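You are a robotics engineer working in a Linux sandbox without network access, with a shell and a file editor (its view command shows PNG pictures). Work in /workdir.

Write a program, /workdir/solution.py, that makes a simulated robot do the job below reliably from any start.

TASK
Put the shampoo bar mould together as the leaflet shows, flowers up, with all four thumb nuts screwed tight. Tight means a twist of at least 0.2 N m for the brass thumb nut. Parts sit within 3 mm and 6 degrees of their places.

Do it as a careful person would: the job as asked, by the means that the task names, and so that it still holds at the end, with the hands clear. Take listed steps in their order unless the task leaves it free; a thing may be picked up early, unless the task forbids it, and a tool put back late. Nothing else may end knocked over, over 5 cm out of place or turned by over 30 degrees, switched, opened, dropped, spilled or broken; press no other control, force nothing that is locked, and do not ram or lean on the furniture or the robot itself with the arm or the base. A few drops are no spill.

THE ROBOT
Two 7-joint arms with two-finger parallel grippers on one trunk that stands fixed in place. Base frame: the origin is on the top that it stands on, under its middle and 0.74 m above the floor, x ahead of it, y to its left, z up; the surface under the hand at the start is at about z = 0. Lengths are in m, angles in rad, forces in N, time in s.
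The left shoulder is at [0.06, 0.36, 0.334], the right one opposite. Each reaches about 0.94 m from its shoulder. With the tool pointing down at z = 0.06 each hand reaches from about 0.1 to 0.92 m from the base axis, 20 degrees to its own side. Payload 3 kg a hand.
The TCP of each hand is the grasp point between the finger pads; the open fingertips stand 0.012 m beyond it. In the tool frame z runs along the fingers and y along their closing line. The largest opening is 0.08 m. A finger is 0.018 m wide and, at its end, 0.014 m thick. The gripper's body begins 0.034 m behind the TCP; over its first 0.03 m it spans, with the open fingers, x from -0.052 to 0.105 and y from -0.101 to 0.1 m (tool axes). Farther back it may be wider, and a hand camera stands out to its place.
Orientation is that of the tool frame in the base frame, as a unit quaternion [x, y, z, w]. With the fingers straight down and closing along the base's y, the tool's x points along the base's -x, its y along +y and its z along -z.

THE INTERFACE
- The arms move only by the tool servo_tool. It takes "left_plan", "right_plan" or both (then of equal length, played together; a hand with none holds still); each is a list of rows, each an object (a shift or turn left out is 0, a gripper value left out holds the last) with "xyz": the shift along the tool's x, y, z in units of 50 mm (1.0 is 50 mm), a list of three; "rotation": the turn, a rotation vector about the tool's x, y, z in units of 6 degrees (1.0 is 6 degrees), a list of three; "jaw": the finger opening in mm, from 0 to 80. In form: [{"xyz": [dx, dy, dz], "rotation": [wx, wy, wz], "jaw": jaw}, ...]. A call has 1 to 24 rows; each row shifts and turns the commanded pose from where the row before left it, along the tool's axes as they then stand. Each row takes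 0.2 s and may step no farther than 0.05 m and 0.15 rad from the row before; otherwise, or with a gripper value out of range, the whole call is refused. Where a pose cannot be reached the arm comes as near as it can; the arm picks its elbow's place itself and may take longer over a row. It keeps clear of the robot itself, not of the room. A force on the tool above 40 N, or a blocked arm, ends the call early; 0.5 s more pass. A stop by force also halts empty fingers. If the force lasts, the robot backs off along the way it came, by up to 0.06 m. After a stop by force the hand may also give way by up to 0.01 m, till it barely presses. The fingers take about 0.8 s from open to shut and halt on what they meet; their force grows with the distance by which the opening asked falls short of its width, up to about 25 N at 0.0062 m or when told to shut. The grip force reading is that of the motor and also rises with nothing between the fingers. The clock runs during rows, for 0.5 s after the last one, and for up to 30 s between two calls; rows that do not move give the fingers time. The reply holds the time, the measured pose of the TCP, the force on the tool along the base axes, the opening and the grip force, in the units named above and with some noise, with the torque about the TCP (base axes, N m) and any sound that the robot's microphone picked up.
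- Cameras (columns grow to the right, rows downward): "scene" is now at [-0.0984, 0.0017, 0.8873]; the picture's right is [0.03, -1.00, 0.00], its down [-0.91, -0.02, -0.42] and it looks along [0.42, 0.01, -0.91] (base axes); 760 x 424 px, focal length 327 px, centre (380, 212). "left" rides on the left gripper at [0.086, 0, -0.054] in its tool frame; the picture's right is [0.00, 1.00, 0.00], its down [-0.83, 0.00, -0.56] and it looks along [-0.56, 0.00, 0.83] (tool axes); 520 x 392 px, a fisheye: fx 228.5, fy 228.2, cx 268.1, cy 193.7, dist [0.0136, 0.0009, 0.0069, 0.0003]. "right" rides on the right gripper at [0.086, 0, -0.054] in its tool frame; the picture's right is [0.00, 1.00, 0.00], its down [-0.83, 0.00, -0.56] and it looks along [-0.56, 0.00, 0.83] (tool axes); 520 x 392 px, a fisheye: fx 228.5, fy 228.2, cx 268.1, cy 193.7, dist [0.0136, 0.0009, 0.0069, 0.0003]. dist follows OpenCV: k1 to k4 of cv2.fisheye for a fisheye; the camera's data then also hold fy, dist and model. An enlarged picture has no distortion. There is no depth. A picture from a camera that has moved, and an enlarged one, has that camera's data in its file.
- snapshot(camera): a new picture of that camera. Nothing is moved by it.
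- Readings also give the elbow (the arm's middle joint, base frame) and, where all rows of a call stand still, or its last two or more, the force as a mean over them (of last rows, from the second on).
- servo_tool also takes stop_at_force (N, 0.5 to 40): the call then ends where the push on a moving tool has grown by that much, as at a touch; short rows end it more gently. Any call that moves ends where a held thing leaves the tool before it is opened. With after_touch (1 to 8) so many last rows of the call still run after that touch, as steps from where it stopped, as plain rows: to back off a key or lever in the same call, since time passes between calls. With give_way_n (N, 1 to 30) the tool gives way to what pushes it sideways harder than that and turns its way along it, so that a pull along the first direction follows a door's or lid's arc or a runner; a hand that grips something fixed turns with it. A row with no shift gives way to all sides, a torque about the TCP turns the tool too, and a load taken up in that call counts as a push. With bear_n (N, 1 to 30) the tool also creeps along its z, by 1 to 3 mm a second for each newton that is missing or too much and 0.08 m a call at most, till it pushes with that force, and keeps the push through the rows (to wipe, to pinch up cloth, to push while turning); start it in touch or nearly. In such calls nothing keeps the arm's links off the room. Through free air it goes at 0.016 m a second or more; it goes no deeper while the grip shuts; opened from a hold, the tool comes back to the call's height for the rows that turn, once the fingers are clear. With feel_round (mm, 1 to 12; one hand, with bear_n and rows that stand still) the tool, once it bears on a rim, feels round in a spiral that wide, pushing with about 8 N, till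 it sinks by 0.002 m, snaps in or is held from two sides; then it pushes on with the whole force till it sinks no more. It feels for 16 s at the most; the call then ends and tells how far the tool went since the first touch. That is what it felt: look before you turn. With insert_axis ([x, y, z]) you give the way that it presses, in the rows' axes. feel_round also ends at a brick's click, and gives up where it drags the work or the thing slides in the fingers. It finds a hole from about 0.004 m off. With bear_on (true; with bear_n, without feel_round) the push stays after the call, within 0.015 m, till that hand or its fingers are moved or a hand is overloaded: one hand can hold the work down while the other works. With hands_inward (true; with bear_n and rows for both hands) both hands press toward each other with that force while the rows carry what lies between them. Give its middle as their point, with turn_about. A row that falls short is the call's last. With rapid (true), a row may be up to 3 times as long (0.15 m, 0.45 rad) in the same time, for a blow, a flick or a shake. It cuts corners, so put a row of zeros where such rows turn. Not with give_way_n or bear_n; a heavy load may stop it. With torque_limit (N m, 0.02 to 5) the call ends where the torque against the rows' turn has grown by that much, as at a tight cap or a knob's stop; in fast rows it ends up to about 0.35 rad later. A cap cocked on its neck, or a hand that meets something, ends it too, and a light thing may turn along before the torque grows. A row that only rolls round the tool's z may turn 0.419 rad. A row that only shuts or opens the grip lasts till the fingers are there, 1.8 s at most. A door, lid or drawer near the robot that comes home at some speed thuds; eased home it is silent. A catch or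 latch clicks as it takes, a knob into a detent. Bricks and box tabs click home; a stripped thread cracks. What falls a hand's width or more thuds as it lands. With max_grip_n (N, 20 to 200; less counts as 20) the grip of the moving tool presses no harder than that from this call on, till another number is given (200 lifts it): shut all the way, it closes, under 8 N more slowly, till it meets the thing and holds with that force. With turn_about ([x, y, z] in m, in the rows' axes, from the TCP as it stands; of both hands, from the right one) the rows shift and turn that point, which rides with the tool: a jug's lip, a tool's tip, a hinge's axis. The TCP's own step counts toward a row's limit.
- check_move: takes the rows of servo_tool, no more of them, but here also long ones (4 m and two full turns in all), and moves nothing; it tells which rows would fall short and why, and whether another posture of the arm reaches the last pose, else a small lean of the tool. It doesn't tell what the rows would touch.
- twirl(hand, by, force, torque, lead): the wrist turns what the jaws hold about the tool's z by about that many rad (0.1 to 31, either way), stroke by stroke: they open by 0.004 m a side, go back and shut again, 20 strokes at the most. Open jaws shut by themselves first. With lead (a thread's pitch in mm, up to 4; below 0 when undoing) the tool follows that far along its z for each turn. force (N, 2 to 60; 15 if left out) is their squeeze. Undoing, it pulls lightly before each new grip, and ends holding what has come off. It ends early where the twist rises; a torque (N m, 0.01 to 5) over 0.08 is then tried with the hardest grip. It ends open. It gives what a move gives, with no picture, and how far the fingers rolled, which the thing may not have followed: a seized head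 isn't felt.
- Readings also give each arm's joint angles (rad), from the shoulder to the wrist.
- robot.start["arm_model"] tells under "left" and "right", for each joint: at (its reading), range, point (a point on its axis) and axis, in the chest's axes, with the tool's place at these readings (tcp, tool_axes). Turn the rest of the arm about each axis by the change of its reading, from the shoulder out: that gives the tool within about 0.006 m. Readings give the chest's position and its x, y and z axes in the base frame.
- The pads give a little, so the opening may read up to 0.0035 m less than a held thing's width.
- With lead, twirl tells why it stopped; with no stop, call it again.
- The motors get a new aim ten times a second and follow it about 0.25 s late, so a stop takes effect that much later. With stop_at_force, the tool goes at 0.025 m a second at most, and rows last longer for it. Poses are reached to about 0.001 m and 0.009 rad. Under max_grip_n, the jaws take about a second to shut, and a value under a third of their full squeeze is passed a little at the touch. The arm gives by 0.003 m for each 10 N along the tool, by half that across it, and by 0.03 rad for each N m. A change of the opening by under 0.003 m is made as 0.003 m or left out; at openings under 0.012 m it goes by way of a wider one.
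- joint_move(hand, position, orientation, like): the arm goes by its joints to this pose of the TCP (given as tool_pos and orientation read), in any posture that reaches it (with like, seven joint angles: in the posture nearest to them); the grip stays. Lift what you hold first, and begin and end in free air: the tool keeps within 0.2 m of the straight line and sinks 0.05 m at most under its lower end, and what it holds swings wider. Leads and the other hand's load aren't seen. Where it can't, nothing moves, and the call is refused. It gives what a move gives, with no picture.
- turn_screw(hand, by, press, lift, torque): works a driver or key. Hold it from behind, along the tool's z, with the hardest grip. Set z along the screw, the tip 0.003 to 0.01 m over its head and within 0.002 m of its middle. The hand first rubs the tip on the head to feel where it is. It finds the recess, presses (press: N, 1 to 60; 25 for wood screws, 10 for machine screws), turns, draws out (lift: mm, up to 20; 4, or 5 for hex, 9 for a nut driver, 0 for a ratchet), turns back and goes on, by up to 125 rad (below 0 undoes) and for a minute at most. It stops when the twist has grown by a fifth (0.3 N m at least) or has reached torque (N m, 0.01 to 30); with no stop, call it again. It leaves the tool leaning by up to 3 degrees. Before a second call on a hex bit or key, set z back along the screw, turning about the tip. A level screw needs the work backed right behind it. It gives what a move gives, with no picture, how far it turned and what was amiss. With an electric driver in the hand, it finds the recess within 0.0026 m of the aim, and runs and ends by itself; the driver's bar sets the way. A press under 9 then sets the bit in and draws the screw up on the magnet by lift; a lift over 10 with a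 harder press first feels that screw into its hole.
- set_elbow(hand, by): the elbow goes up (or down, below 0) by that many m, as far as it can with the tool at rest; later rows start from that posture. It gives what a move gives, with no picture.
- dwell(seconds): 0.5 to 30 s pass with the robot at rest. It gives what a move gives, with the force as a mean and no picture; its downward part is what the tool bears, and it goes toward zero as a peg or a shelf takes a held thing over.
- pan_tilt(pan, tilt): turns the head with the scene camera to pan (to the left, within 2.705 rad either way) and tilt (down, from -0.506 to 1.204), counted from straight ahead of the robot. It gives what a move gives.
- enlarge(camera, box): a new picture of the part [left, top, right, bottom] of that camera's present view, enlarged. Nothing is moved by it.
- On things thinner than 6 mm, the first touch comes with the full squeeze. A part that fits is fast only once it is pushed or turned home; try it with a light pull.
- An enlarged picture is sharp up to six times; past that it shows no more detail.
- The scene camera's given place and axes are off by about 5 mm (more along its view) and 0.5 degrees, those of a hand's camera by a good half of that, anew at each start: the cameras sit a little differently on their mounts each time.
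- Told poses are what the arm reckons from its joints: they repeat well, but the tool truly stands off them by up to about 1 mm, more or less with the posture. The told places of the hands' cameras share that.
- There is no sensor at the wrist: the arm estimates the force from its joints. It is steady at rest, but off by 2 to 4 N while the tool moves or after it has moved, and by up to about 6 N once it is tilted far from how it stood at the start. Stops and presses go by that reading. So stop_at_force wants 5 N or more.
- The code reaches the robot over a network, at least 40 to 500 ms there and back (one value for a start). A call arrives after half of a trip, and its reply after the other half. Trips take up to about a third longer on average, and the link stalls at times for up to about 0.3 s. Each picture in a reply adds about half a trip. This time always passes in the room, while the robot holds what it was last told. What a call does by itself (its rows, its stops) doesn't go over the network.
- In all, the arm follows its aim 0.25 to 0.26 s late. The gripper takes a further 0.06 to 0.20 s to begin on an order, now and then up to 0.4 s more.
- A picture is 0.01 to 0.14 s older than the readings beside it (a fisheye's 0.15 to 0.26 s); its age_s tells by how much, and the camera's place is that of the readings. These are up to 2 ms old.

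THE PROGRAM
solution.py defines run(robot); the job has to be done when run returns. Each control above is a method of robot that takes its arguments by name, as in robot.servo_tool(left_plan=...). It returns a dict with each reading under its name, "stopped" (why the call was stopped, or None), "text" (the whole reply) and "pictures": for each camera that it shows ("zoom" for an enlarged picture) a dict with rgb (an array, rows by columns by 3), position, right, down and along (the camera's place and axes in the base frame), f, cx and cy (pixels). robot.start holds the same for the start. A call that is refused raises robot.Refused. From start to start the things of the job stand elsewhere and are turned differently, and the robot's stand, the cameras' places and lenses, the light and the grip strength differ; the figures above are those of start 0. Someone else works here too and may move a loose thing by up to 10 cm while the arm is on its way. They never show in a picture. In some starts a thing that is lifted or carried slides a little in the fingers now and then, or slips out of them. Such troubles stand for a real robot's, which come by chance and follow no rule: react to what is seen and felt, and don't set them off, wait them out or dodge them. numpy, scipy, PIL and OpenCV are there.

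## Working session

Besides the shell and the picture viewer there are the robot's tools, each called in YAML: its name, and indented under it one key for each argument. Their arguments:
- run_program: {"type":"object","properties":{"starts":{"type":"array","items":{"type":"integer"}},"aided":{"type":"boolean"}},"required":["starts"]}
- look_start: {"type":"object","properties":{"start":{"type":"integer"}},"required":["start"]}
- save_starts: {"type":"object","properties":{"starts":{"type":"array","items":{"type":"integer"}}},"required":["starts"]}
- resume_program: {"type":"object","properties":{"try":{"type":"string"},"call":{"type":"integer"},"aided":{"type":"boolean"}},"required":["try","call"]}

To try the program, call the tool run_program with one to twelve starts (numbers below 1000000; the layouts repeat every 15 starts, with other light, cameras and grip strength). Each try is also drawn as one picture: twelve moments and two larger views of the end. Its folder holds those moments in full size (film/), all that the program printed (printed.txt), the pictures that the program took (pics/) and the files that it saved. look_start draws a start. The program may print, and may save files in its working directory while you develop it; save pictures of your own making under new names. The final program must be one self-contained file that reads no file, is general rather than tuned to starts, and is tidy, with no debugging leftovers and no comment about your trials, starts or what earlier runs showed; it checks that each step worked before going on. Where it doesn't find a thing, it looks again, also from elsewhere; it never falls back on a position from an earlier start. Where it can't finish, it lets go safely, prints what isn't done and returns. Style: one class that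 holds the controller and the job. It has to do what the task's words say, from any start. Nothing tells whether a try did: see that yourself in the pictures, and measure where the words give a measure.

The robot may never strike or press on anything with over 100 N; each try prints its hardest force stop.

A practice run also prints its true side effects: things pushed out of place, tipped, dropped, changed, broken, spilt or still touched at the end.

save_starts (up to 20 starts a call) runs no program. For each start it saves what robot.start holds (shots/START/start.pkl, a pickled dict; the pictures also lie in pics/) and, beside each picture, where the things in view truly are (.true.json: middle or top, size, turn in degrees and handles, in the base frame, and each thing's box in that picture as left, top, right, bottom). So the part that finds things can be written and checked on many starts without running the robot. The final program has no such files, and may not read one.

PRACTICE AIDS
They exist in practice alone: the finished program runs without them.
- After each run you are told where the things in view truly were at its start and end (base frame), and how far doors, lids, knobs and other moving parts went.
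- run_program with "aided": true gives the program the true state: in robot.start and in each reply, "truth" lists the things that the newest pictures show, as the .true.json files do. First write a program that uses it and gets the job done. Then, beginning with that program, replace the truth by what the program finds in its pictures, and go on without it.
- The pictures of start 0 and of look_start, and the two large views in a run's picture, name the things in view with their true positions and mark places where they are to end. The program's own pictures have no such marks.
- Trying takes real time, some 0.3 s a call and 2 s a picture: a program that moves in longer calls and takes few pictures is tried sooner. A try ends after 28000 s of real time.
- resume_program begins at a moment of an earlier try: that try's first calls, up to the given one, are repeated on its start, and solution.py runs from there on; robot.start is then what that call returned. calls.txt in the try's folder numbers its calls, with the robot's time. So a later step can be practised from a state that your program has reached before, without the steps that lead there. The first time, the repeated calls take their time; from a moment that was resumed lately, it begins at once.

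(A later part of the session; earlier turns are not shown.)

```bash
cd /workdir && ls && wc -l src/*.py && cat build.sh && cat src/m_job.py
```

```text
build.sh
dev.py
kin.py
lib0.py
mont.py
pics
plantest.py
rect.py
runs
shots
show.py
solution.py
src
start0
t1.py
t10.py
t11.py
t12.py
t13.py
t14.py
t15.py
t16.py
t17.py
t18.py
t19.py
t2.py
t20.py
t21.py
t22.py
t23.py
t24.py
t25.py
t3.py
t4.py
t5.py
t6.py
t7.py
t8.py
t9.py
tmp
  131 src/a_geometry.py
  164 src/b_shapes.py
  212 src/c_edges.py
  191 src/d_search.py
  137 src/e_arm.py
  750 src/m_job.py
  121 src/y_log.py
 1706 total
#!/bin/bash
# build.sh log|final|extra.py [state.pkl]
cd /workdir
case $1 in
 log) cat src/[a-x]_*.py src/y_log.py > solution.py;;
 final) cat src/[a-x]_*.py > solution.py;;
 *) cat src/[a-x]_*.py src/y_log.py $1 > solution.py
    [ -n "$2" ] && python -c "
import base64,zlib,sys
print('BLOB = %r' % base64.b64encode(zlib.compress(open('$2','rb').read())).decode())" >> solution.py;;
esac
python -c "import ast;ast.parse(open('solution.py').read())" && wc -l solution.py
# ---------------------------------------------------------------- the controller and the job

TRAVEL_HEIGHT = 0.21
MIDDLE = np.array([0.33, 0, 0.3])
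HOVER = 0.06
NEAR = 0.025
DITHERS = np.array([(0, 0, 0), (0.8, 0.5, 0), (-0.8, -0.5, 0), (0.8, -0.5, 0), (-0.8, 0.5, 0)]) * MM
THREAD_PITCH = 1 * MM
ROLL_STEP = 0.415
NUT_OPENING = 34 * MM
TIGHT = 0.24
ATTEMPTS = 6


class MouldAssembler:
    """Moves the arms, keeps track of the parts and does the leaflet's steps in their order.

    A step that goes wrong raises RuntimeError; the hand then withdraws, the bench is surveyed
    anew and the step is planned again from what is seen.
    """

    def __init__(self, robot):
        self.robot, self.reading = robot, robot.start
        self.arms = {hand: make_arm(robot.start, hand) for hand in HANDS}
        self.body = {hand: joined([HEAD_POST, parked_boxes(self.arms[other(hand)], 0.02)])
                     for hand in HANDS}
        self.head_error = np.eye(4)
        self.working = None
        self.held = None
        self.room = None
        self.base = None
        self.holders = joined([])
        self.loose = []
        self.fitted = 0
        self.refused = []

    # ------------------------------------------------------------ moving

    def call(self, control, **arguments):
        try:
            reply = getattr(self.robot, control)(**arguments)
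        except self.robot.Refused as refusal:
            self.reading = self.robot.dwell(seconds=0.5)
            for hand in HANDS:
                self.arms[hand].aim = self.tool(hand)
            raise RuntimeError(f"{control} was refused: {refusal}") from refusal
        if "left_tool_pos" in reply:
            self.reading = reply
        return reply

    def tool(self, hand):
        turn = Rotation.from_quat(self.reading[hand + "_orientation"]).as_matrix()
        return pose_of(turn.T, self.reading[hand + "_tool_pos"])

    def opening(self, hand):
        return self.reading[hand + "_grip_width"]

    def angles(self, hand):
        return np.array(self.reading[hand + "_joint angles"])

    def servo(self, hand, rows, **options):
        """Play some rows. Tells whether nothing stopped them."""
        return not self.call("servo_tool", **{hand + "_plan": rows}, **options)["stopped"]

    def slide(self, hand, target, step=0.04, rest=0, jaw=None, **options):
        """Move in a straight line, then stand for some rows. Tells whether the hand got there.

        The rows count from the pose last commanded, so that the servo's errors don't add up.
        """
        arm = self.arms[hand]
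        start, move = arm.aim, inverse(arm.aim) @ target
        shift, turn = move[:3, 3], Rotation.from_matrix(move[:3, :3]).as_rotvec()
        count = min(int(max(np.linalg.norm(shift) / step, np.linalg.norm(turn) / 0.12)) + 1, 24 - rest)
        rows = [{"xyz": (Rotation.from_rotvec(-turn * index / count).apply(shift)
                         / count / 0.05).tolist(), "rotation": (turn / count / (6 * DEG)).tolist()}
                for index in range(count)] + [{"xyz": [0, 0, 0]} for _ in range(rest)]
        if jaw is not None:
            rows[0].update(jaw_row(jaw))
        free = self.servo(hand, rows, **options)
        if not free:
            done = (inverse(start) @ self.tool(hand))[:3, 3] @ shift / (shift @ shift + 1e-6)
            target = nudged(start, done * np.r_[shift, turn], start[:3, :3], start[:3, 3])
        arrived = apart(self.tool(hand), target, 0.08) < 6 * MM
        arm.aim = target if arrived else self.tool(hand)
        return arrived and free

    def reach(self, hand, target, **options):
        """Slide to a pose that has to be reached."""
        if not self.slide(hand, target, **options):
            self.refused.append((hand, target))
            raise RuntimeError("the hand was held up on its way")

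    def overhead(self, hand, tool):
        """A pose at travelling height over this one, moved clear of the robot if need be, or None."""
        arm = self.arms[hand]
        rise = max(TRAVEL_HEIGHT - tool[2, 3], 0) * UP
        ways = unit(np.array([tool[:3, 3] - arm.points[1], MIDDLE - tool[:3, 3], -tool[:3, 2]]) * [1, 1, 0])
        for aside in [0 * UP] + [length * way for length in (0.03, 0.06, 0.1, 0.14) for way in ways]:
            pose = shifted(tool, rise + aside)
            angles = posture(arm, pose)
            if angles is not None and min(
                    gap(joined([placed(PALM, pose), limbs(arm, angles)]), self.body[hand]),
                    gap(placed(PALM, pose), arm.pedestal)) > 5 * MM:
                return pose
        return None

    def swing(self, hand, end):
        """Go by the joints through free air, by way of the bench's middle where that is clearer."""
        arm, obstacles = self.arms[hand], self.obstacles(hand)
        load = joined([PALM, fingers(self.opening(hand)), self.held_boxes(hand, np.eye(4))])
        start, middle = self.angles(hand), posture(arm, frame(MIDDLE, -arm.side * 50 * DEG) @ DOWNWARD)
        middle[6] = (start[6] + end[6]) / 2

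        def room(route):
            return min(gap(placed(load, forward(arm, angles)[0]), obstacles)
                       for first, last in zip([start] + route, route)
                       for angles in np.linspace(first, last, 10)[1:-1])

        for angles in max([[end], [middle, end]], key=room):
            pose = forward(arm, angles)[0]
            reply = self.call("joint_move", hand=hand, position=pose[:3, 3].tolist(),
                              orientation=Rotation.from_matrix(pose[:3, :3]).as_quat().tolist(),
                              like=angles.tolist())
            arm.aim = self.tool(hand) if reply["stopped"] else pose
            if reply["stopped"]:
                raise RuntimeError("the arm was held up on its way")

    def rise(self, hand):
        aim = self.arms[hand].aim
        if aim[2, 3] < TRAVEL_HEIGHT - 0.02:
            above = self.overhead(hand, aim)
            self.reach(hand, shifted(aim, 0.08 * UP) if above is None else above, step=0.045)

    def park(self, hand):
        arm = self.arms[hand]
        rest = forward(arm, REST)[0]
        if apart(self.tool(hand), rest, 0.05) > 0.02:
            self.rise(hand)
            try:
                self.swing(hand, REST)
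            except RuntimeError:
                self.slide(hand, shifted(arm.aim, 0.1 * unit((rest - arm.aim)[:3, 3])))
                self.swing(hand, REST)

    def travel(self, hand, target):
        """Bring the hand over the target at travelling height, with the other arm out of the way."""
        above = self.overhead(hand, target)
        if above is None:
            raise RuntimeError("a pose is out of reach")
        self.park(other(hand))
        self.working = hand
        self.rise(hand)
        try:
            self.swing(hand, posture(self.arms[hand], above))
        except RuntimeError:
            self.refused.append((hand, target))
            raise

    # ------------------------------------------------------------ what is where

    def mould(self):
        """The base and what is fitted to it, as (shape, pose on the base)."""
        return [(SHAPES["base"], np.eye(4))] + [(SHAPES[seat.kind], seat.pose)
                                                for seat in SEATS[:self.fitted]]

    def mould_boxes(self):
        if self.base is None:
            return joined([])
        return joined(placed(form.boxes, self.base @ at) for form, at in self.mould())

    def loose_boxes(self, without=None):
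        return joined(boxes_of(part) for part in self.loose if part is not without)

    def carries(self, hand):
        return self.held is not None and self.held.hand == hand

    def held_boxes(self, hand, tool):
        return placed(boxes_of(self.held), tool) if self.carries(hand) else joined([])

    def obstacles(self, hand, without=None):
        """What stands in this hand's way once the other arm is parked; the bench is left out."""
        return joined([self.body[hand], self.holders, self.mould_boxes(), self.loose_boxes(without)]
                      + ([self.room.fixtures] if self.room else []))

    def missing(self, kind):
        """How many parts of a kind are still needed and not known of."""
        known = self.loose + ([self.held] if self.held else [])
        return (sum(seat.kind == kind for seat in SEATS[self.fitted:])
                - sum(part.kind == kind for part in known))

    def proud(self, seat, pose):
        """How high a part at this pose stands over its seat, at its higher end."""
        ends = np.outer([-0.5, 0.5], SHAPES[seat.kind].size * [1, 0, 0])
        return apply(inverse(self.base @ seat.pose) @ pose, ends)[:, 2].max()

    # ------------------------------------------------------------ looking

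    def enlarge(self, camera, lens, boxes):
        pixels = project(lens, corners(boxes).reshape(-1, 3))
        low = np.clip(pixels.min(0), 0, lens.size - 40)
        high = np.clip(pixels.max(0), low + 40, lens.size)
        box = [int(value) for value in (*low, *high)]
        return make_view(self.call("enlarge", camera=camera, box=box)["pictures"]["zoom"])

    def look(self, hand, at=None):
        """A view from a hand's camera, enlarged round some boxes if they are given."""
        arm = self.arms[hand]
        if at is None:
            view = make_view(self.call("snapshot", camera=hand)["pictures"][hand])
        else:
            view = self.enlarge(hand, changed(arm.lens, pose=self.tool(hand) @ arm.camera), at)
        view.tool = self.tool(hand)
        view.tool[:3, :3] = view.pose[:3, :3] @ arm.camera[:3, :3].T
        view.pose = view.tool @ arm.camera @ arm.mount
        view.screens = placed(joined([fingers(self.opening(hand)), PALM[:2]]), view.tool, MM)
        return view

    def head_sight(self):
        """The whole bench as the head sees it, with the arms out of the way."""
        for hand in sorted(HANDS, key=lambda hand: hand != self.working):
            self.park(hand)
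        lens = make_lens(self.call("snapshot", camera="scene")["pictures"]["scene"])
        views = [self.enlarge("scene", lens, blocks([(*x, *y, 0, 0)]))
                 for x in ((-20, 330), (290, 640)) for y in ((-560, 70), (30, 660))]
        return make_sight([changed(view, pose=inverse(self.head_error) @ view.pose) for view in views])

    def hand_sight(self, hand):
        """One half of the bench as a hand sees it from that end."""
        arm = self.arms[hand]
        self.travel(hand, arm.lookout)
        self.servo(hand, [jaw_row(WIDE_OPEN)])
        return make_sight([self.look(hand, blocks([(*x, *arm.side * np.array(y), 0, 0)]))
                           for x in ((0, 330), (290, 600)) for y in ((-100, 280), (240, 560))])

    def find_base(self, sight):
        """Look for the base where it was last seen, then anywhere, turned as little as may be."""
        def near(pose):
            return fit(sight.views, self.mould(), on_mat(pose), spread(5, 0.4, 0.2, 2))

        known = self.base is not None
        found = known and near(self.base)
        if not found or sureness(found) < 0.6:
            before = heading(self.base) if known else 0
            fits = [near(frame(pose[:3, 3], before + wrap(heading(pose) - before, np.pi)))
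                    for pose in likely_places(sight, "base", 4, joined([]))]
            found = max(fits, key=sureness, default=None)
        if not found or sureness(found) < 0.5:
            raise RuntimeError("the base isn't seen")
        self.base = found.pose

    def admit(self, part):
        """Count a part among the loose ones if one is missing and nothing else is in its place."""
        others = joined([self.loose_boxes(), self.mould_boxes()])
        if self.missing(part.kind) > 0 and gap(boxes_of(part), others) > -3 * MM:
            self.loose.append(part)

    def find_parts(self, sight):
        for kind in KINDS:
            if not self.missing(kind):
                continue
            alike = [boxes_of(part) for part in self.loose if PAINT[part.kind] == PAINT[kind]]
            alike.append(self.mould_boxes() if PAINT[kind] != "brass" else joined([]))
            if PAINT[kind] == "pale":
                alike += [self.room.leaflet] + [placed(parked_boxes(arm, 0), np.eye(4), 0.015)
                                                for arm in self.arms.values()]
            for pose in likely_places(sight, kind, 12, joined(alike)):
                if not self.missing(kind):
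                    break
                found = fit_resting(sight.views, SHAPES[kind], pose, self.room.mat, 5,
                                    [self.loose_boxes(), self.mould_boxes()])
                if sureness(found) > 0.58 and paint_share(sight, kind, found.pose) > 0.5:
                    self.admit(Record(kind=kind, pose=found.pose))

    def survey(self):
        """Find the base and the loose parts anew; the hands look for what the head doesn't see."""
        sight = self.head_sight()
        self.room = self.room or find_room(sight)
        self.find_base(sight)
        remembered, self.loose = self.loose, []
        self.find_parts(sight)
        for part in remembered:
            self.admit(part)
        for hand in sorted(HANDS, key=lambda hand: (hand == "left") == (self.missing("thumb nut") > 0)):
            if any(self.missing(kind) for kind in KINDS) and not self.carries(hand):
                self.find_parts(self.hand_sight(hand))

    def calibrate(self, hand):
        """Learn how the hand's camera sits on its mount from views of the base at several turns."""
        arm, views = self.arms[hand], []
        arm.mount = np.eye(4)
        offset = (self.base[:3, 3] - arm.points[1]) * [1, 1, 0]
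        place = arm.points[1] * [1, 1, 0] + unit(offset) * max(np.linalg.norm(offset), 0.34)
        for turn in (-130, -40, 50):
            yaw = np.arctan2(offset[1], offset[0]) + arm.side * turn * DEG
            self.travel(hand, frame(place + TRAVEL_HEIGHT * UP, yaw) @ DOWNWARD)
            views.append(self.look(hand, placed(SHAPES["base"].boxes, self.base, 0.025)))
< truncated lines 358-506 >
...s, mat.pose @ pose), obstacles, 0.06)
                if room > 0.02:
                    spots.append((0.05 * abs(y) - room, mat.pose @ pose))
        return [pose for _, pose in sorted(spots, key=lambda spot: spot[0])]

    def plan_staging(self, part, seat, obstacles):
        """A move that sets the part down on a free spot, from where it can be fitted."""
        picks = list(itertools.islice(self.picks(part, grips(part.kind), obstacles), 40))
        picks = sorted(picks, key=lambda pick: pick.cost)[:12]
        turns = range(0, 360, 45 if part.kind == "thumb nut" else 180)
        for spot in self.free_spots(part.kind, obstacles["left"])[:40] if picks else ():
            plan = self.plan(picks, [spot @ frame(yaw=turn * DEG) for turn in turns], obstacles)
            if plan and (seat is None
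                         or self.plan_fitting(Record(kind=part.kind, pose=spot), seat, obstacles)):
                return plan
        return None

    def choose(self, seat):
        """The next move toward filling a seat, and whether it ends in that seat."""
        parts = [self.held] if self.held else [part for part in self.loose if part.kind == seat.kind]
        scenes = [(part, {hand: self.obstacles(hand, part) for hand in HANDS}) for part in parts]
        plans = list(filter(None, (self.plan_fitting(part, seat, around) for part, around in scenes)))
        if plans:
            return min(plans, key=lambda plan: plan.cost), True
        plan = next(filter(None, (self.plan_staging(part, seat, around) for part, around in scenes)), None)
        if not plan:
            self.refused = []
            raise RuntimeError(f"no {seat.kind} is found that can be taken")
        return plan, False

    def plan_turning(self, seat):
        """The hand that can sweep farthest round a nut, its first pose and how many steps it has."""
        centre, sweeps = self.nut_centre(seat), []
        for hand, arm in self.arms.items():
            obstacles, offset = self.obstacles(hand), centre - arm.points[1]
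            middle = np.arctan2(offset[1], offset[0]) + arm.side * (arm.low[6] + arm.high[6]) / 2
            yaws = middle - ROLL_STEP * np.arange(-5, 6)
            ways = [self.approach(hand, frame(centre, yaw) @ DOWNWARD, UP, seat.kind, obstacles)
                    for yaw in yaws]
            for _, run in itertools.groupby(zip(yaws, ways), key=lambda pair: pair[1] is None):
                run = [(yaw, way.cost) for yaw, way in run if way]
                if len(run) > 2:
                    cost = max(cost for _, cost in run) - 3 * len(run) + 1.5 * (hand != self.working)
                    sweeps.append(Record(hand=hand, yaw=run[0][0], steps=len(run) - 1, cost=cost))
        if not sweeps:
            self.refused = []
            raise RuntimeError("no hand has room to turn a thumb nut")
        return min(sweeps, key=lambda sweep: sweep.cost)

    # ------------------------------------------------------------ handling

    def holding(self):
        width = SHAPES[self.held.kind].size[1]
        return max(width - 4.5 * MM, 0.5 * MM) < self.opening(self.held.hand) < width + 2 * MM

    def check_grip(self):
        if not self.holding():
            raise RuntimeError(f"the {self.held.kind} isn't in the fingers")

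    def close_in(self, plan):
        """Bring the open fingers near the part, looking until it stays where it is seen."""
        hand, part, pick = plan.hand, plan.part, plan.pick
        self.travel(hand, pick.hover)
        self.reach(hand, pick.hover, jaw=pick.opening + 8 * MM, rest=1)
        for look in range(4):
            view = self.look(hand)
            if not self.measure_loose(view, part, 2 if look else 5):
                self.loose = [lying for lying in self.loose if lying is not part]
                raise RuntimeError(f"the {part.kind} isn't where it was")
            for lying in () if look else self.loose:
                if lying is not part and gap(boxes_of(lying), boxes_of(part), 0.05) < 0.05:
                    self.measure_loose(view, lying, 3)
            pick = self.pick_up(hand, part, plan.grip, self.obstacles(hand, part))
            if not pick:
                return None
            near = shifted(pick.tool, NEAR * pick.way)
            if apart(near, self.arms[hand].aim, 0.05) < 2 * MM:
                return pick
            self.reach(hand, near, step=0.015, jaw=pick.opening, rest=1)
        raise RuntimeError(f"the {part.kind} doesn't stay in its place")

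    def take(self, plan):
        """Grip the part and lift it. Tells whether the plan still held at a close look."""
        hand, part, pick = plan.hand, plan.part, self.close_in(plan)
        if not pick:
            return False
        self.reach(hand, pick.tool, step=0.005, stop_at_force=8)
        self.loose = [lying for lying in self.loose if lying is not part]
        gripped = inverse(plan.grip.pose)
        self.held = Record(kind=part.kind, hand=hand, pose=gripped, gripped=gripped)
        self.servo(hand, [jaw_row(0)])
        self.check_grip()
        self.reach(hand, shifted(pick.tool, 0.015 * pick.way), step=0.005, stop_at_force=15)
        self.reach(hand, pick.hover)
        self.check_grip()
        return True

    def release(self, hand, opening):
        self.servo(hand, [jaw_row(opening)])
        self.held = None
        self.reach(hand, shifted(self.arms[hand].aim, HOVER * UP), step=0.025, rest=1)

    def stage(self, plan):
        """Set the held part down on the free spot that the plan names."""
        hand, kind = plan.hand, self.held.kind
        self.travel(hand, plan.put.hover)
        self.reach(hand, shifted(plan.put.tool, 0.04 * UP), rest=1)
        self.check_grip()
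        self.measure_held(self.look(hand))
        tool = plan.goal @ inverse(self.held.pose)
        self.reach(hand, shifted(tool, 0.012 * UP), step=0.02)
        self.slide(hand, shifted(tool, -0.5 * MM * UP), step=0.004, stop_at_force=6)
        self.loose.append(Record(kind=kind, pose=plan.goal))
        self.release(hand, plan.put.opening)

    def measure_fitting(self, hand, doubt):
        self.check_grip()
        view = self.look(hand)
        self.measure_base(hand, view, doubt)
        self.measure_held(view)

    def line_up(self, hand, seat, goal):
        """Hold the part just over its guides, looking again until it needs no correction."""
        for look in range(4):
            put = self.set_down(hand, seat.kind, self.base @ goal, inverse(self.held.pose),
                                self.obstacles(hand), seat.drop)
            if not put:
                raise RuntimeError(f"the {seat.kind} can't be fitted as it is held")
            put.ready = shifted(put.tool, (seat.entry - put.height + 7 * MM) * UP)
            if look == 3 or look and apart(put.ready, self.arms[hand].aim, 0.1) < 2.5 * MM:
                return put
            self.reach(hand, put.ready, rest=1)
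            if apart(self.tool(hand), put.ready, 0) > 1.8 * MM:
                self.arms[hand].aim = self.tool(hand)
            self.measure_fitting(hand, 1)

    def has_entered(self, hand, seat):
        self.measure_fitting(hand, 1)
        return self.proud(seat, self.tool(hand) @ self.held.pose) < seat.drop + 1.5 * MM

    def feel_in(self, hand, seat):
        """Feel round with a nut that rests on its rod's tip. Tells whether it has slid on."""
        self.servo(hand, [{"xyz": [0, 0, 0]}] * 2, bear_n=8, feel_round=2)
        self.arms[hand].aim = self.tool(hand)
        return self.has_entered(hand, seat)

    def lower(self, plan, seat):
        """Lower the held part until its guides have it, a hair aside each time that it is blocked."""
        hand, goal = plan.hand, inverse(self.base) @ plan.goal
        self.travel(hand, shifted(plan.put.tool, seat.entry * UP))
        self.measure_fitting(hand, 4)
        for dither in DITHERS:
            put = self.line_up(hand, seat, goal)
            aside = plan.goal[:3, :3] @ dither
            self.reach(hand, shifted(put.ready, aside - 3 * MM * UP))
            self.slide(hand, shifted(put.tool, aside - (put.height == 0) * MM * UP), step=0.005,
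                       stop_at_force=9)
            if self.has_entered(hand, seat) or seat.kind == "thumb nut" and self.feel_in(hand, seat):
                return put
            self.slide(hand, shifted(self.arms[hand].aim, (put.ready - self.tool(hand))[2, 3] * UP),
                       step=0.01)
        self.refused.append((hand, put.tool))
        raise RuntimeError(f"the {seat.kind} doesn't go in")

    def insert(self, plan, seat):
        """Fit the held part and let go; if it sticks on its way down, press it home."""
        hand, put = plan.hand, self.lower(plan, seat)
        self.release(hand, put.opening)
        clear, pose = self.arms[hand].aim, self.measure_seated(hand, seat, 1)
        for force in (10, 20):
            if self.proud(seat, pose) > seat.proud:
                self.servo(hand, [jaw_row(0)])
                self.slide(hand, shifted(put.tool, -put.height * UP), step=0.005, stop_at_force=force)
                self.reach(hand, clear, jaw=put.opening, rest=2)
                pose = self.measure_seated(hand, seat, 1)
        if self.proud(seat, pose) > seat.proud + MM:
            self.loose.append(Record(kind=seat.kind, pose=pose))
            raise RuntimeError(f"the {seat.kind} doesn't sit in its place")
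        self.fitted += 1

    # ------------------------------------------------------------ turning the nuts

    def nut_centre(self, seat):
        """Where the hand holds a nut on its rod: with the fingertips just clear of the bar."""
        return apply(self.base @ seat.pose, (FINGERTIP + 3 * MM) * UP)

    def straddle(self, seat):
        """Bring the open fingers round a nut on its rod. Gives the sweep that they can make."""
        sweep = self.plan_turning(seat)
        hover = frame(self.nut_centre(seat) + 0.035 * UP, sweep.yaw) @ DOWNWARD
        self.travel(sweep.hand, hover)
        self.reach(sweep.hand, hover, jaw=NUT_OPENING, rest=1)
        self.centre_on(sweep, seat, 3)
        return sweep

    def centre_on(self, sweep, seat, doubt):
        """Look at a nut on its rod and centre the hand on it. Gives the angle left to its seat."""
        height = self.proud(seat, self.measure_seated(sweep.hand, seat, doubt))
        self.reach(sweep.hand, frame(self.nut_centre(seat), sweep.yaw) @ DOWNWARD, step=0.005,
                   stop_at_force=10)
        return height / THREAD_PITCH * 2 * np.pi

    def run_down(self, seat):
        """Spin a nut down its rod to just over the bar, which would tip if it were pressed yet."""
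        sweep = self.straddle(seat)
        hand = sweep.hand
        for _ in range(80 // sweep.steps):
            steps = int((self.centre_on(sweep, seat, 1) - 1.6 * np.pi) / ROLL_STEP)
            if steps < 6:
                self.reach(hand, shifted(self.arms[hand].aim, HOVER * UP), step=0.025)
                return
            for done in range(0, min(steps, 4 * sweep.steps), sweep.steps):
                count = min(sweep.steps, steps - done)
                rows = ([jaw_row(0), {"xyz": [0, 0, 0.025]}] + roll_rows(count, ROLL_STEP)
                        + [jaw_row(NUT_OPENING), {"xyz": [0, 0, -0.025]}] + roll_rows(count, -ROLL_STEP))
                if not self.servo(hand, rows):
                    self.servo(hand, [jaw_row(NUT_OPENING)])
                    self.arms[hand].aim = self.tool(hand)
                    raise RuntimeError("the hand was held up at a thumb nut")
        raise RuntimeError("a thumb nut doesn't run down its rod")

    def tighten(self, seat):
        pass

    # ------------------------------------------------------------ the job

    def set_up(self):
        """Find the room and the base, bring the three cameras to agree and find the parts."""
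        self.call("pan_tilt", pan=0.0, tilt=1.15)
        self.head_error, self.base, self.loose = np.eye(4), None, []
        sight = self.head_sight()
        self.room = find_room(sight)
        self.find_base(sight)
        seen = fit(sight.views, self.mould(), self.base, spread(3, 6, 0.5, 0.5)).pose
        for hand in HANDS:
            self.calibrate(hand)
        self.head_error, self.room = seen @ inverse(self.base), None
        self.survey()
        self.holders = joined(holder_boxes(part) for part in self.loose if "divider" in part.kind)

    def fill(self, seat):
        """Fit a part to the seat, moving it first if it can't be fitted from where it lies."""
        for _ in range(6):
            plan, fits = self.choose(seat)
            if not self.held and not self.take(plan):
                continue
            if fits:
                self.insert(plan, seat)
                return
            self.stage(plan)
        raise RuntimeError(f"there is no room to grip the {seat.kind}")

    def recover(self):
        """Withdraw the hand and find out how things stand."""
        if self.held and not self.holding():
            self.servo(self.held.hand, [jaw_row(self.opening(self.held.hand) + 6 * MM)])
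            self.held = None
        if self.room and self.holders.size:
            self.survey()

    def persist(self, step):
        """Try a step until it works. Gives what went wrong last if it never does."""
        trouble = None
        for _ in range(ATTEMPTS):
            try:
                if trouble:
                    self.recover()
                step()
                return None
            except RuntimeError as error:
                trouble = error
        return trouble

    def clear_away(self):
        """Set down what is still held and take both hands away."""
        if self.held:
            around = {hand: self.obstacles(hand) for hand in HANDS}
            plan = self.plan_staging(self.held, None, around)
            if plan:
                self.stage(plan)
        for hand in sorted(HANDS, key=lambda hand: hand != self.working):
            self.park(hand)

    def steps(self):
        nuts = [seat for seat in SEATS if seat.kind == "thumb nut"]
        steps = [("find the parts", self.set_up)]
        for seat in SEATS:
            steps.append((f"fit a {seat.kind}", functools.partial(self.fill, seat)))
            if seat.kind == "thumb nut":
                steps.append(("run that nut down", functools.partial(self.run_down, seat)))
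        return steps + [("tighten a thumb nut", functools.partial(self.tighten, seat)) for seat in nuts]

    def work(self):
        steps = self.steps()
        for index, (_, step) in enumerate(steps):
            trouble = self.persist(step)
            if trouble:
                print(f"Stopped, as {trouble}. Not done:", "; ".join(name for name, _ in steps[index:]))
                break
        trouble = self.persist(self.clear_away)
        if trouble:
            print(f"The hands aren't clear, as {trouble}.")


def run(robot):
    MouldAssembler(robot).work()
```

```bash
cd /workdir && sed -n 270,430p src/m_job.py
```

```text
                                    [self.loose_boxes(), self.mould_boxes()])
                if sureness(found) > 0.58 and paint_share(sight, kind, found.pose) > 0.5:
                    self.admit(Record(kind=kind, pose=found.pose))

    def survey(self):
        """Find the base and the loose parts anew; the hands look for what the head doesn't see."""
        sight = self.head_sight()
        self.room = self.room or find_room(sight)
        self.find_base(sight)
        remembered, self.loose = self.loose, []
        self.find_parts(sight)
        for part in remembered:
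            self.admit(part)
        for hand in sorted(HANDS, key=lambda hand: (hand == "left") == (self.missing("thumb nut") > 0)):
            if any(self.missing(kind) for kind in KINDS) and not self.carries(hand):
                self.find_parts(self.hand_sight(hand))

    def calibrate(self, hand):
        """Learn how the hand's camera sits on its mount from views of the base at several turns."""
        arm, views = self.arms[hand], []
        arm.mount = np.eye(4)
        offset = (self.base[:3, 3] - arm.points[1]) * [1, 1, 0]
        place = arm.points[1] * [1, 1, 0] + unit(offset) * max(np.linalg.norm(offset), 0.34)
        for turn in (-130, -40, 50):
            yaw = np.arctan2(offset[1], offset[0]) + arm.side * turn * DEG
            self.travel(hand, frame(place + TRAVEL_HEIGHT * UP, yaw) @ DOWNWARD)
            views.append(self.look(hand, placed(SHAPES["base"].boxes, self.base, 0.025)))
        rough = fit(views, self.mould(), self.base, spread(10, 0.5, 0.2, 2))
        found = fit_mount(views, self.mould(), on_mat(rough.pose))
        if found.agreement < 0.7 or found.support < 0.5:
            raise RuntimeError("the base isn't seen as it should be")
        arm.mount, self.base = found.mount, found.pose

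    def measure_base(self, hand, view, doubt):
        found = fit([view], self.mould(), on_mat(self.base), spread(doubt, 0.5, 0.1, doubt / 4),
                    [self.loose_boxes(), self.held_boxes(hand, view.tool)], rough=doubt > 1)
        if found.support < 0.5:
            raise RuntimeError("the base isn't where it was")
        self.base = found.pose

    def measure_loose(self, view, part, across):
        """Correct the pose of a part that lies about. Tells whether it was seen there."""
        screens = [self.loose_boxes(part), self.mould_boxes(), self.holders]
        form = SHAPES[part.kind]
        if part.pose[2, 3] > 2 * MAT * MM:
            found = fit([view], [(form, np.eye(4))], part.pose, spread(2, 2, 2, 1), screens)
        else:
            found = fit_resting([view], form, part.pose, self.room.mat, across, screens)
        if sureness(found) > 0.45:
            part.pose = found.pose
        return sureness(found) > 0.45

    def measure_held(self, view):
        """Find how the part sits between the fingers: as it was gripped, unless it has slid."""
        held, thin = self.held, SHAPES[self.held.kind].size[1] < 15 * MM
        firm, slid = (fit([view], [(SHAPES[held.kind], np.eye(4))], view.tool @ held.gripped,
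                          np.array([3 * MM, 0.4 * MM, give * MM, 0.4 * DEG, give * DEG, 0.4 * DEG]),
                          [self.mould_boxes()], view.tool[:3, :3]) for give in (0.5 if thin else 1.5, 4))
        found = slid if slid.support > firm.support + 0.08 else firm
        if found.support < 0.4:
            raise RuntimeError(f"the {held.kind} isn't seen in the hand")
        held.pose = inverse(view.tool) @ found.pose
        if found is slid:
            held.gripped = held.pose

    def measure_seated(self, hand, seat, doubt):
        """The pose of the part in a seat, which its guides hold in place but for its height."""
        view = self.look(hand)
        self.measure_base(hand, view, doubt)
        others = joined(placed(form.boxes, self.base @ at) for form, at in self.mould()
                        if at is not seat.pose)
        start = self.base @ shifted(seat.pose, seat.proud / 2.5 * UP)
        found = fit([view], [(SHAPES[seat.kind], np.eye(4))], start, spread(0.4, 3, 1, 0.3), [others])
        if found.support < 0.4:
            raise RuntimeError(f"the {seat.kind} isn't seen in its place")
        return found.pose

    # ------------------------------------------------------------ planning

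    def hand_room(self, tool, opening, obstacles):
        """The least distance between the hand and the obstacles; below 0 if it meets the bench."""
        boxes = joined([placed(fingers(opening), tool), placed(PALM, tool, 1.5 * MM)])
        return gap(boxes, obstacles, 0.008) if gap(boxes, self.room.bench, 0.002) > MM else -1.0

    def was_refused(self, hand, tool):
        return any(hand == tried and np.abs(tool - pose)[:3, :3].max() < 0.15
                   and np.abs(tool - pose)[:2, 3].max() < 0.012 + 0.06 * np.abs(tool[:2, 2]).max()
                   for tried, pose in self.refused)

    def approach(self, hand, tool, way, kind, obstacles):
        """How the hand can come to a pose and leave it along a way, and at what cost, or None."""
        arm, width = self.arms[hand], SHAPES[kind].size[1]
        openings = [max(width + 2 * play * MM, 12 * MM) for play in (2.5, 4.5, 7)]
        near = joined([obstacles, arm.pedestal])
        if self.hand_room(tool, openings[0], near) < 0.7 * MM or self.was_refused(hand, tool):
            return None
        hover = shifted(tool, HOVER * way)
        postures = [posture(arm, tool)]
        above = None if postures[0] is None else self.overhead(hand, hover)
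        if above is None:
            return None
        postures += [posture(arm, hover), posture(arm, above)]
        if postures[1] is None:
            return None
        room, opening = max((min(self.hand_room(tool, opening, near), (opening - width) / 2), opening)
                            for opening in openings)
        elbow_room = min(gap(joined([limbs(arm, angles), placed(PALM[-2:], pose)]), obstacles, 0.04)
                         for angles, pose in zip(postures, (tool, hover, above)))
        if min(elbow_room, self.hand_room(shifted(tool, 0.02 * way), opening, near),
               self.hand_room(hover, opening + 8 * MM, near),
               self.hand_room(above, opening, near)) < 0.7 * MM:
            return None
        _, _, swivel, bend, twist, _, _ = postures[0]
        strain = abs(swivel) + abs(twist) + 2 * max(bend - 2.85, 1.1 - bend, 0)
        return Record(tool=tool, way=way, opening=opening, hover=hover,
                      cost=0.6 * (7 - room / MM) + 0.12 * (40 - elbow_room / MM) + strain)

    def pick_up(self, hand, part, grip, obstacles):
        pinch = apply(part.pose, grip.pose[:3, 3])
        gripping = part.pose @ grip.pose
        tool = nudged(gripping, np.r_[0, 0, 0, grip.roll, 0, 0], gripping[:3, :3], pinch)
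        on_base = np.all(np.abs(apply(inverse(self.base), pinch)[:2]) < SHAPES["base"].size[:2] / 2)
        return self.approach(hand, tool, UP if on_base else -tool[:3, 2], part.kind, obstacles)

    def set_down(self, hand, kind, goal, hold, obstacles, drop=0.0):
        """The approach that brings a part to the goal, given the tool's pose in the part."""
        for height in np.arange(0, drop + 0.1 * MM, 0.5 * MM):
            tool = shifted(goal @ hold, height * UP)
            if gap(placed(fingers(SHAPES[kind].size[1] + 5 * MM), tool), obstacles, 2 * MM) > MM:
                found = self.approach(hand, tool, UP, kind, obstacles)
                return found and changed(found, height=height, cost=found.cost + height / MM / 3)
        return None

    def picks(self, part, ways, obstacles):
        """The hands and grips that can take the part, the plainest grip first."""
        if part is self.held:
            yield Record(hand=part.hand, part=part, grip=Record(pose=inverse(part.pose), cost=0), cost=0)
            return
        for grip, hand in itertools.product(ways, HANDS):
            pick = self.pick_up(hand, part, grip, obstacles[hand])
            if pick:
                yield Record(hand=hand, part=part, grip=grip, pick=pick,
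                             cost=grip.cost + pick.cost + 1.5 * (hand != self.working))

    def plan(self, picks, goals, obstacles, drop=0.0):
        """The best of the picks for taking their part to one of the goal poses, or None."""
        best = None
        for start in picks:
            if best and start.grip.cost >= min(best.cost, best.grip.cost + 4):
                break
            for goal in goals:
                put = (not best or start.cost < best.cost) and self.set_down(
                    start.hand, start.part.kind, goal, start.grip.pose, obstacles[start.hand], drop)
                if put and (not best or start.cost + put.cost < best.cost):
                    best = changed(start, put=put, goal=goal, cost=start.cost + put.cost)
        return best

    def plan_fitting(self, part, seat, obstacles):
        if part is not self.held and tilt_of(part.pose) > 8 * DEG:
            return None
        nut = seat.kind == "thumb nut"
```

```bash
cd /workdir && cat src/a_geometry.py src/b_shapes.py
```

```text
"""Put the shampoo bar mould together as its leaflet shows.

Parts are found by their colour and outline, measured by fitting their known shapes to the
edges in the pictures, carried to their seats on the base and checked there.
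"""
import functools
import itertools
from types import SimpleNamespace as Record

import cv2
import numpy as np
from scipy.spatial.transform import Rotation

MM = 0.001
DEG = np.pi / 180
UP = np.array([0.0, 0.0, 1.0])


# ---------------------------------------------------------------- poses and boxes

def changed(record, **fields):
    return Record(**{**vars(record), **fields})


def frame(xyz=(0, 0, 0), yaw=0.0, pitch=0.0, roll=0.0):
    """A pose as a 4 x 4 matrix."""
    pose = np.eye(4)
    pose[:3, :3] = Rotation.from_euler("ZYX", [yaw, pitch, roll]).as_matrix()
    pose[:3, 3] = xyz
    return pose


def inverse(pose):
    return np.linalg.inv(pose)


def apply(pose, points):
    return np.asarray(points, float) @ pose[:3, :3].T + pose[:3, 3]


def shifted(pose, by):
    moved = pose.copy()
    moved[:3, 3] += by
    return moved


def nudged(pose, twist, axes, about):
    """The pose shifted by twist[:3] and turned by twist[3:] about a point, in the given axes."""
    turn = Rotation.from_rotvec(axes @ twist[3:]).as_matrix()
    moved = np.eye(4)
    moved[:3, :3] = turn @ pose[:3, :3]
    moved[:3, 3] = about + turn @ (pose[:3, 3] - about) + axes @ twist[:3]
    return moved


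def turn_between(first, second):
    """The rotation vector from one pose to another, in the axes that both are given in."""
    return Rotation.from_matrix(second[:3, :3] @ first[:3, :3].T).as_rotvec()


def apart(first, second, lever):
    """How far two poses differ at a point that lies the lever's length from their origin."""
    return np.linalg.norm(np.r_[(first - second)[:3, 3], lever * turn_between(first, second)])


def unit(vectors):
    return vectors / (np.linalg.norm(vectors, axis=-1, keepdims=True) + 1e-12)


def wrap(angle, period=2 * np.pi):
    return (angle + period / 2) % period - period / 2


def heading(pose):
    return np.arctan2(pose[1, 0], pose[0, 0])


def blocks(limits):
    """Boxes from rows of (x0, x1, y0, y1, z0, z1) in mm. A box is centre, half size and axes."""
    limits = np.sort(np.array(limits, float).reshape(-1, 3, 2), axis=2) * MM
    axes = np.tile(np.eye(3).ravel(), (len(limits), 1))
    return np.hstack([limits.mean(2), (limits[..., 1] - limits[..., 0]) / 2, axes])


def placed(boxes, pose, grow=0.0):
    axes = pose[:3, :3] @ boxes[:, 6:].reshape(-1, 3, 3)
    return np.hstack([apply(pose, boxes[:, :3]), boxes[:, 3:6] + grow, axes.reshape(-1, 9)])


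def joined(groups):
    return np.vstack([np.zeros((0, 15))] + list(groups))


def corners(boxes):
    signs = np.array(list(itertools.product((-1, 1), repeat=3)))
    offsets = np.einsum("bij,bkj->bki", boxes[:, 6:].reshape(-1, 3, 3), signs * boxes[:, None, 3:6])
    return boxes[:, None, :3] + offsets


def gap(first, second, far=0.03):
    """The least distance between two sets of boxes, below 0 where they overlap, at most far."""
    extent = [np.einsum("bij,bj->bi", np.abs(b[:, 6:].reshape(-1, 3, 3)), b[:, 3:6])
              for b in (first, second)]
    apart = np.abs(first[:, None, :3] - second[None, :, :3]) - extent[0][:, None] - extent[1][None]
    rows, columns = np.nonzero(apart.max(2) < far)
    if not len(rows):
        return far
    first, second = first[rows], second[columns]
    a, b = (boxes[:, 6:].reshape(-1, 3, 3).transpose(0, 2, 1) for boxes in (first, second))
    across = np.cross(a[:, :, None], b[:, None]).reshape(-1, 9, 3)
    across = np.where(np.linalg.norm(across, axis=2, keepdims=True) > 1e-4, unit(across), a[:, :1])
    axes = np.concatenate([a, b, across], axis=1)
    distance = np.abs(np.einsum("pki,pi->pk", axes, first[:, :3] - second[:, :3]))
    for sides, boxes in ((a, first), (b, second)):
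        distance -= np.einsum("pkj,pj->pk", np.abs(axes @ sides.transpose(0, 2, 1)), boxes[:, 3:6])
    return min(far, distance.max(1).min())


def hidden(points, eye, boxes):
    """Which points a box hides from the eye."""
    covered = np.zeros(len(points), bool)
    rays = points - eye
    for box in boxes:
        axes = box[6:].reshape(3, 3)
        start, step = (eye - box[:3]) @ axes, rays @ axes + 1e-12
        near, far = (-box[3:6] - start) / step, (box[3:6] - start) / step
        enter, leave = np.minimum(near, far).max(1), np.maximum(near, far).min(1)
        covered |= (enter < leave) & (enter < 1) & (leave > 0)
    return covered


# ---------------------------------------------------------------- the kit, in mm
# A part's frame lies in the middle of its underside, x along its length and z up.
# An edge sample is a row of point, direction, the normals of its two faces, the ways across
# these faces, and the radius of a round side whose outline it stands for.

SPACING = 2.0
MAT = 8.2
BOARD = 19.5
ROD_TOP = 90.0
RODS = [(x, y) for x in (-100.1, 100.1) for y in (-76.2, 76.2)]
PINS = [(x, y) for x in (-54.0, 54.0) for y in (-27.0, 27.0)]


def samples(points, along, normals, ways, radius=0.0):
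    columns = [np.asarray(points) * MM, along, *normals, *(np.asarray(way) * MM for way in ways)]
    rows = np.hstack([np.broadcast_to(column, (len(points), 3)) for column in columns])
    return np.hstack([rows, np.full((len(rows), 1), radius * MM)])


def line(start, end, normals, ways, radius=0.0):
    start, end = np.array(start, float), np.array(end, float)
    length = np.linalg.norm(end - start)
    count = int(length / SPACING) if length > 2.5 else 0
    points = start + np.outer((np.arange(count) + 0.5) / max(count, 1), end - start)
    return samples(points, unit(end - start), normals, ways, radius)


def rim(centre, radius, side, width, depth, face=1):
    """The rim of a disc (side 1) or a hole (side -1) on the top (face 1) or underside (face -1)."""
    angles = np.linspace(0, 2 * np.pi, max(16, int(2 * np.pi * radius / SPACING)), endpoint=False)
    out = np.stack([np.cos(angles), np.sin(angles), 0 * angles], 1)
    return samples(np.array(centre) + radius * out, np.cross(UP, out), (face * UP, side * out),
                   (-side * width * out, -face * depth * UP))


def post(x, y, radius, low, high):
    none = (np.zeros(3), np.zeros(3))
    return np.vstack([line((x, y, low), (x, y, high), none, none, side * radius)
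                      for side in (-1, 1)])


def prism(outline, thickness):
    """The edges of a board whose face has this outline of (x, z), running anticlockwise."""
    outline = np.insert(np.array(outline, float), 1, 0.0, axis=1)
    ahead, behind = np.roll(outline, -1, 0) - outline, np.roll(outline, 1, 0) - outline
    outward = unit(np.cross([0, 1, 0], ahead))
    half = np.array([0, thickness / 2, 0])
    edges = []
    for index, corner in enumerate(outline):
        for side in (-1, 1):
            edges.append(line(corner + side * half, corner + ahead[index] + side * half,
                              (side * unit(half), outward[index]),
                              (-min(12, np.ptp(outline[:, 2])) * outward[index], -2 * side * half)))
        edges.append(line(corner - half, corner + half, (outward[index], outward[index - 1]),
                          (ahead[index], behind[index])))
    return np.vstack(edges)


def shape(size, edges, limits):
    size = np.array(size) * MM
    return Record(size=size, middle=size * UP / 2, edges=np.vstack(edges), boxes=blocks(limits))


def panel(length, thickness, height, upper=(), lower=(), ears=(0, 0), bevel=1.5):
    """A wall or divider with notches (middle, width, depth) and ears (length, height)."""
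    def notched(notches, level, way):
        points = []
        for middle, width, depth in sorted(notches, reverse=way < 0):
            first, last = middle - way * width / 2, middle + way * width / 2
            points += [(first - way * bevel, level), (first, level + way * bevel),
                       (first, level + way * depth), (last, level + way * depth),
                       (last, level + way * bevel), (last + way * bevel, level)]
        return points

    end, body, shoulder = length / 2, length / 2 - ears[0], height - ears[1]
    side = [(body, 0), (body, shoulder), (end, shoulder)] if ears[0] else [(end, 0)]
    outline = (notched(lower, 0, 1) + side + [(end, height)] + notched(upper, height, -1)
               + [(-end, height)] + [(-x, z) for x, z in side[::-1]])
    cuts = sorted({-end, -body, body, end} | {middle + way * width / 2 for way in (-1, 1)
                                              for middle, width, _ in (*upper, *lower)})
    limits = []
    for first, last in zip(cuts, cuts[1:]):
        cut = [sum(depth for middle, width, depth in notches
                   if abs(first + last - 2 * middle) < width) for notches in (lower, upper)]
        low = shoulder if abs(first + last) > 2 * body else cut[0]
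        limits.append((first, last, -thickness / 2, thickness / 2, low, height - cut[1]))
    return shape((length, thickness, height), [prism(outline, thickness)], limits)


def slab(length, width, height):
    outline = [(-length / 2, 0), (length / 2, 0), (length / 2, height), (-length / 2, height)]
    return prism(outline, width), (-length / 2, length / 2, -width / 2, width / 2, 0, height)


def drilled(length, width, height, hole_at, radius):
    edges, limits = slab(length, width, height)
    holes = [rim((x, 0, z), radius, -1, 6, 50, face) for x in (-hole_at, hole_at)
             for z, face in ((0, -1), (height, 1))]
    return shape((length, width, height), [edges] + holes, [limits])


def mould_base():
    edges, limits = slab(236, 190, BOARD)
    rods = [post(x, y, 3, BOARD + 6, ROD_TOP - 3) for x, y in RODS]
    posts = [(x - 2, x + 2, y - 2, y + 2, BOARD, top)
             for places, top in ((RODS, ROD_TOP), (PINS, BOARD + 10)) for x, y in places]
    return shape((236, 190, BOARD), [edges] + rods, [limits] + posts)


def thumb_nut():
    rims = [rim((0, 0, z), radius, side, 8, 50, face) for radius, side in ((11.4, 1), (3.3, -1))
            for z, face in ((0, -1), (14, 1))]
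    return shape((26, 26, 14), rims, [(-10.5, 10.5, -4, 4, 0, 14), (-4, 4, -10.5, 10.5, 0, 14),
                                      (-8, 8, -8, 8, 0, 14)])


SHAPES = {
    "base": mould_base(),
    "flower plate": drilled(156, 48, 9.6, 54, 3.5),
    "short wall": panel(152, 12, 51, upper=[(-58.2, 13.2, 23.3), (0, 5, 16), (58.2, 13.2, 23.3)]),
    "long wall": panel(220, 12, 46.3, upper=[(-27, 5, 15.6), (27, 5, 15.6)],
                       lower=[(-85.15, 13.2, 23.3), (85.15, 13.2, 23.3)]),
    "long divider": panel(182, 4, 45.8, upper=[(-27, 5, 18.5), (27, 5, 18.5)], ears=(12.7, 15.1)),
    "short divider": panel(128, 4, 35, lower=[(0, 5, 17.5)], ears=(12.8, 14.4)),
    "clamp bar": drilled(176, 20, 12, 76.2, 3.75),
    "thumb nut": thumb_nut(),
    "leaflet": panel(423.5, 1, 300),
    "mat": panel(320, 800, MAT),
}


def boxes_of(part):
    return placed(SHAPES[part.kind].boxes, part.pose)


def holder_boxes(divider):
    """The low holders that a divider stands in at first."""
    half = SHAPES[divider.kind].size[0] / 2 / MM - 22
    return placed(blocks([(-half, half, -10, 10, 0, 10)]), divider.pose)


def on_mat(pose):
    """The pose laid level on the mat."""
    return frame([*pose[:2, 3], MAT * MM], heading(pose))


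def make_seat(kind, x, y, level, yaw, entry, drop, proud=2.0):
    """A part's place on the base, with three heights over it: where the part first meets its
    guides, from where it may be left to slide down them, and where it may come to rest."""
    return Record(kind=kind, pose=frame(np.array([x, y, BOARD + level]) * MM, yaw * DEG),
                  entry=entry * MM, drop=drop * MM, proud=proud * MM)


SEATS = [
    *(make_seat("flower plate", 0, y, 0, 0, 10, 6.5) for y in (-27, 27)),
    *(make_seat("short wall", x, 0, -5, 90, 15, 1.5) for x in (-85.15, 85.15)),
    *(make_seat("long wall", 0, y, 0, 0, 46, 6) for y in (-58.2, 58.2)),
    make_seat("long divider", 0, 0, 0, 0, 46, 4),
    *(make_seat("short divider", x, 0, 10.2, 90, 36, 6) for x in (-27, 27)),
    *(make_seat("clamp bar", x, 0, 46.8, 90, 24, 10) for x in (-100.1, 100.1)),
    *(make_seat("thumb nut", x, y, 59.0, 0, 11.5, 5.8, 7) for x, y in RODS),
]
```

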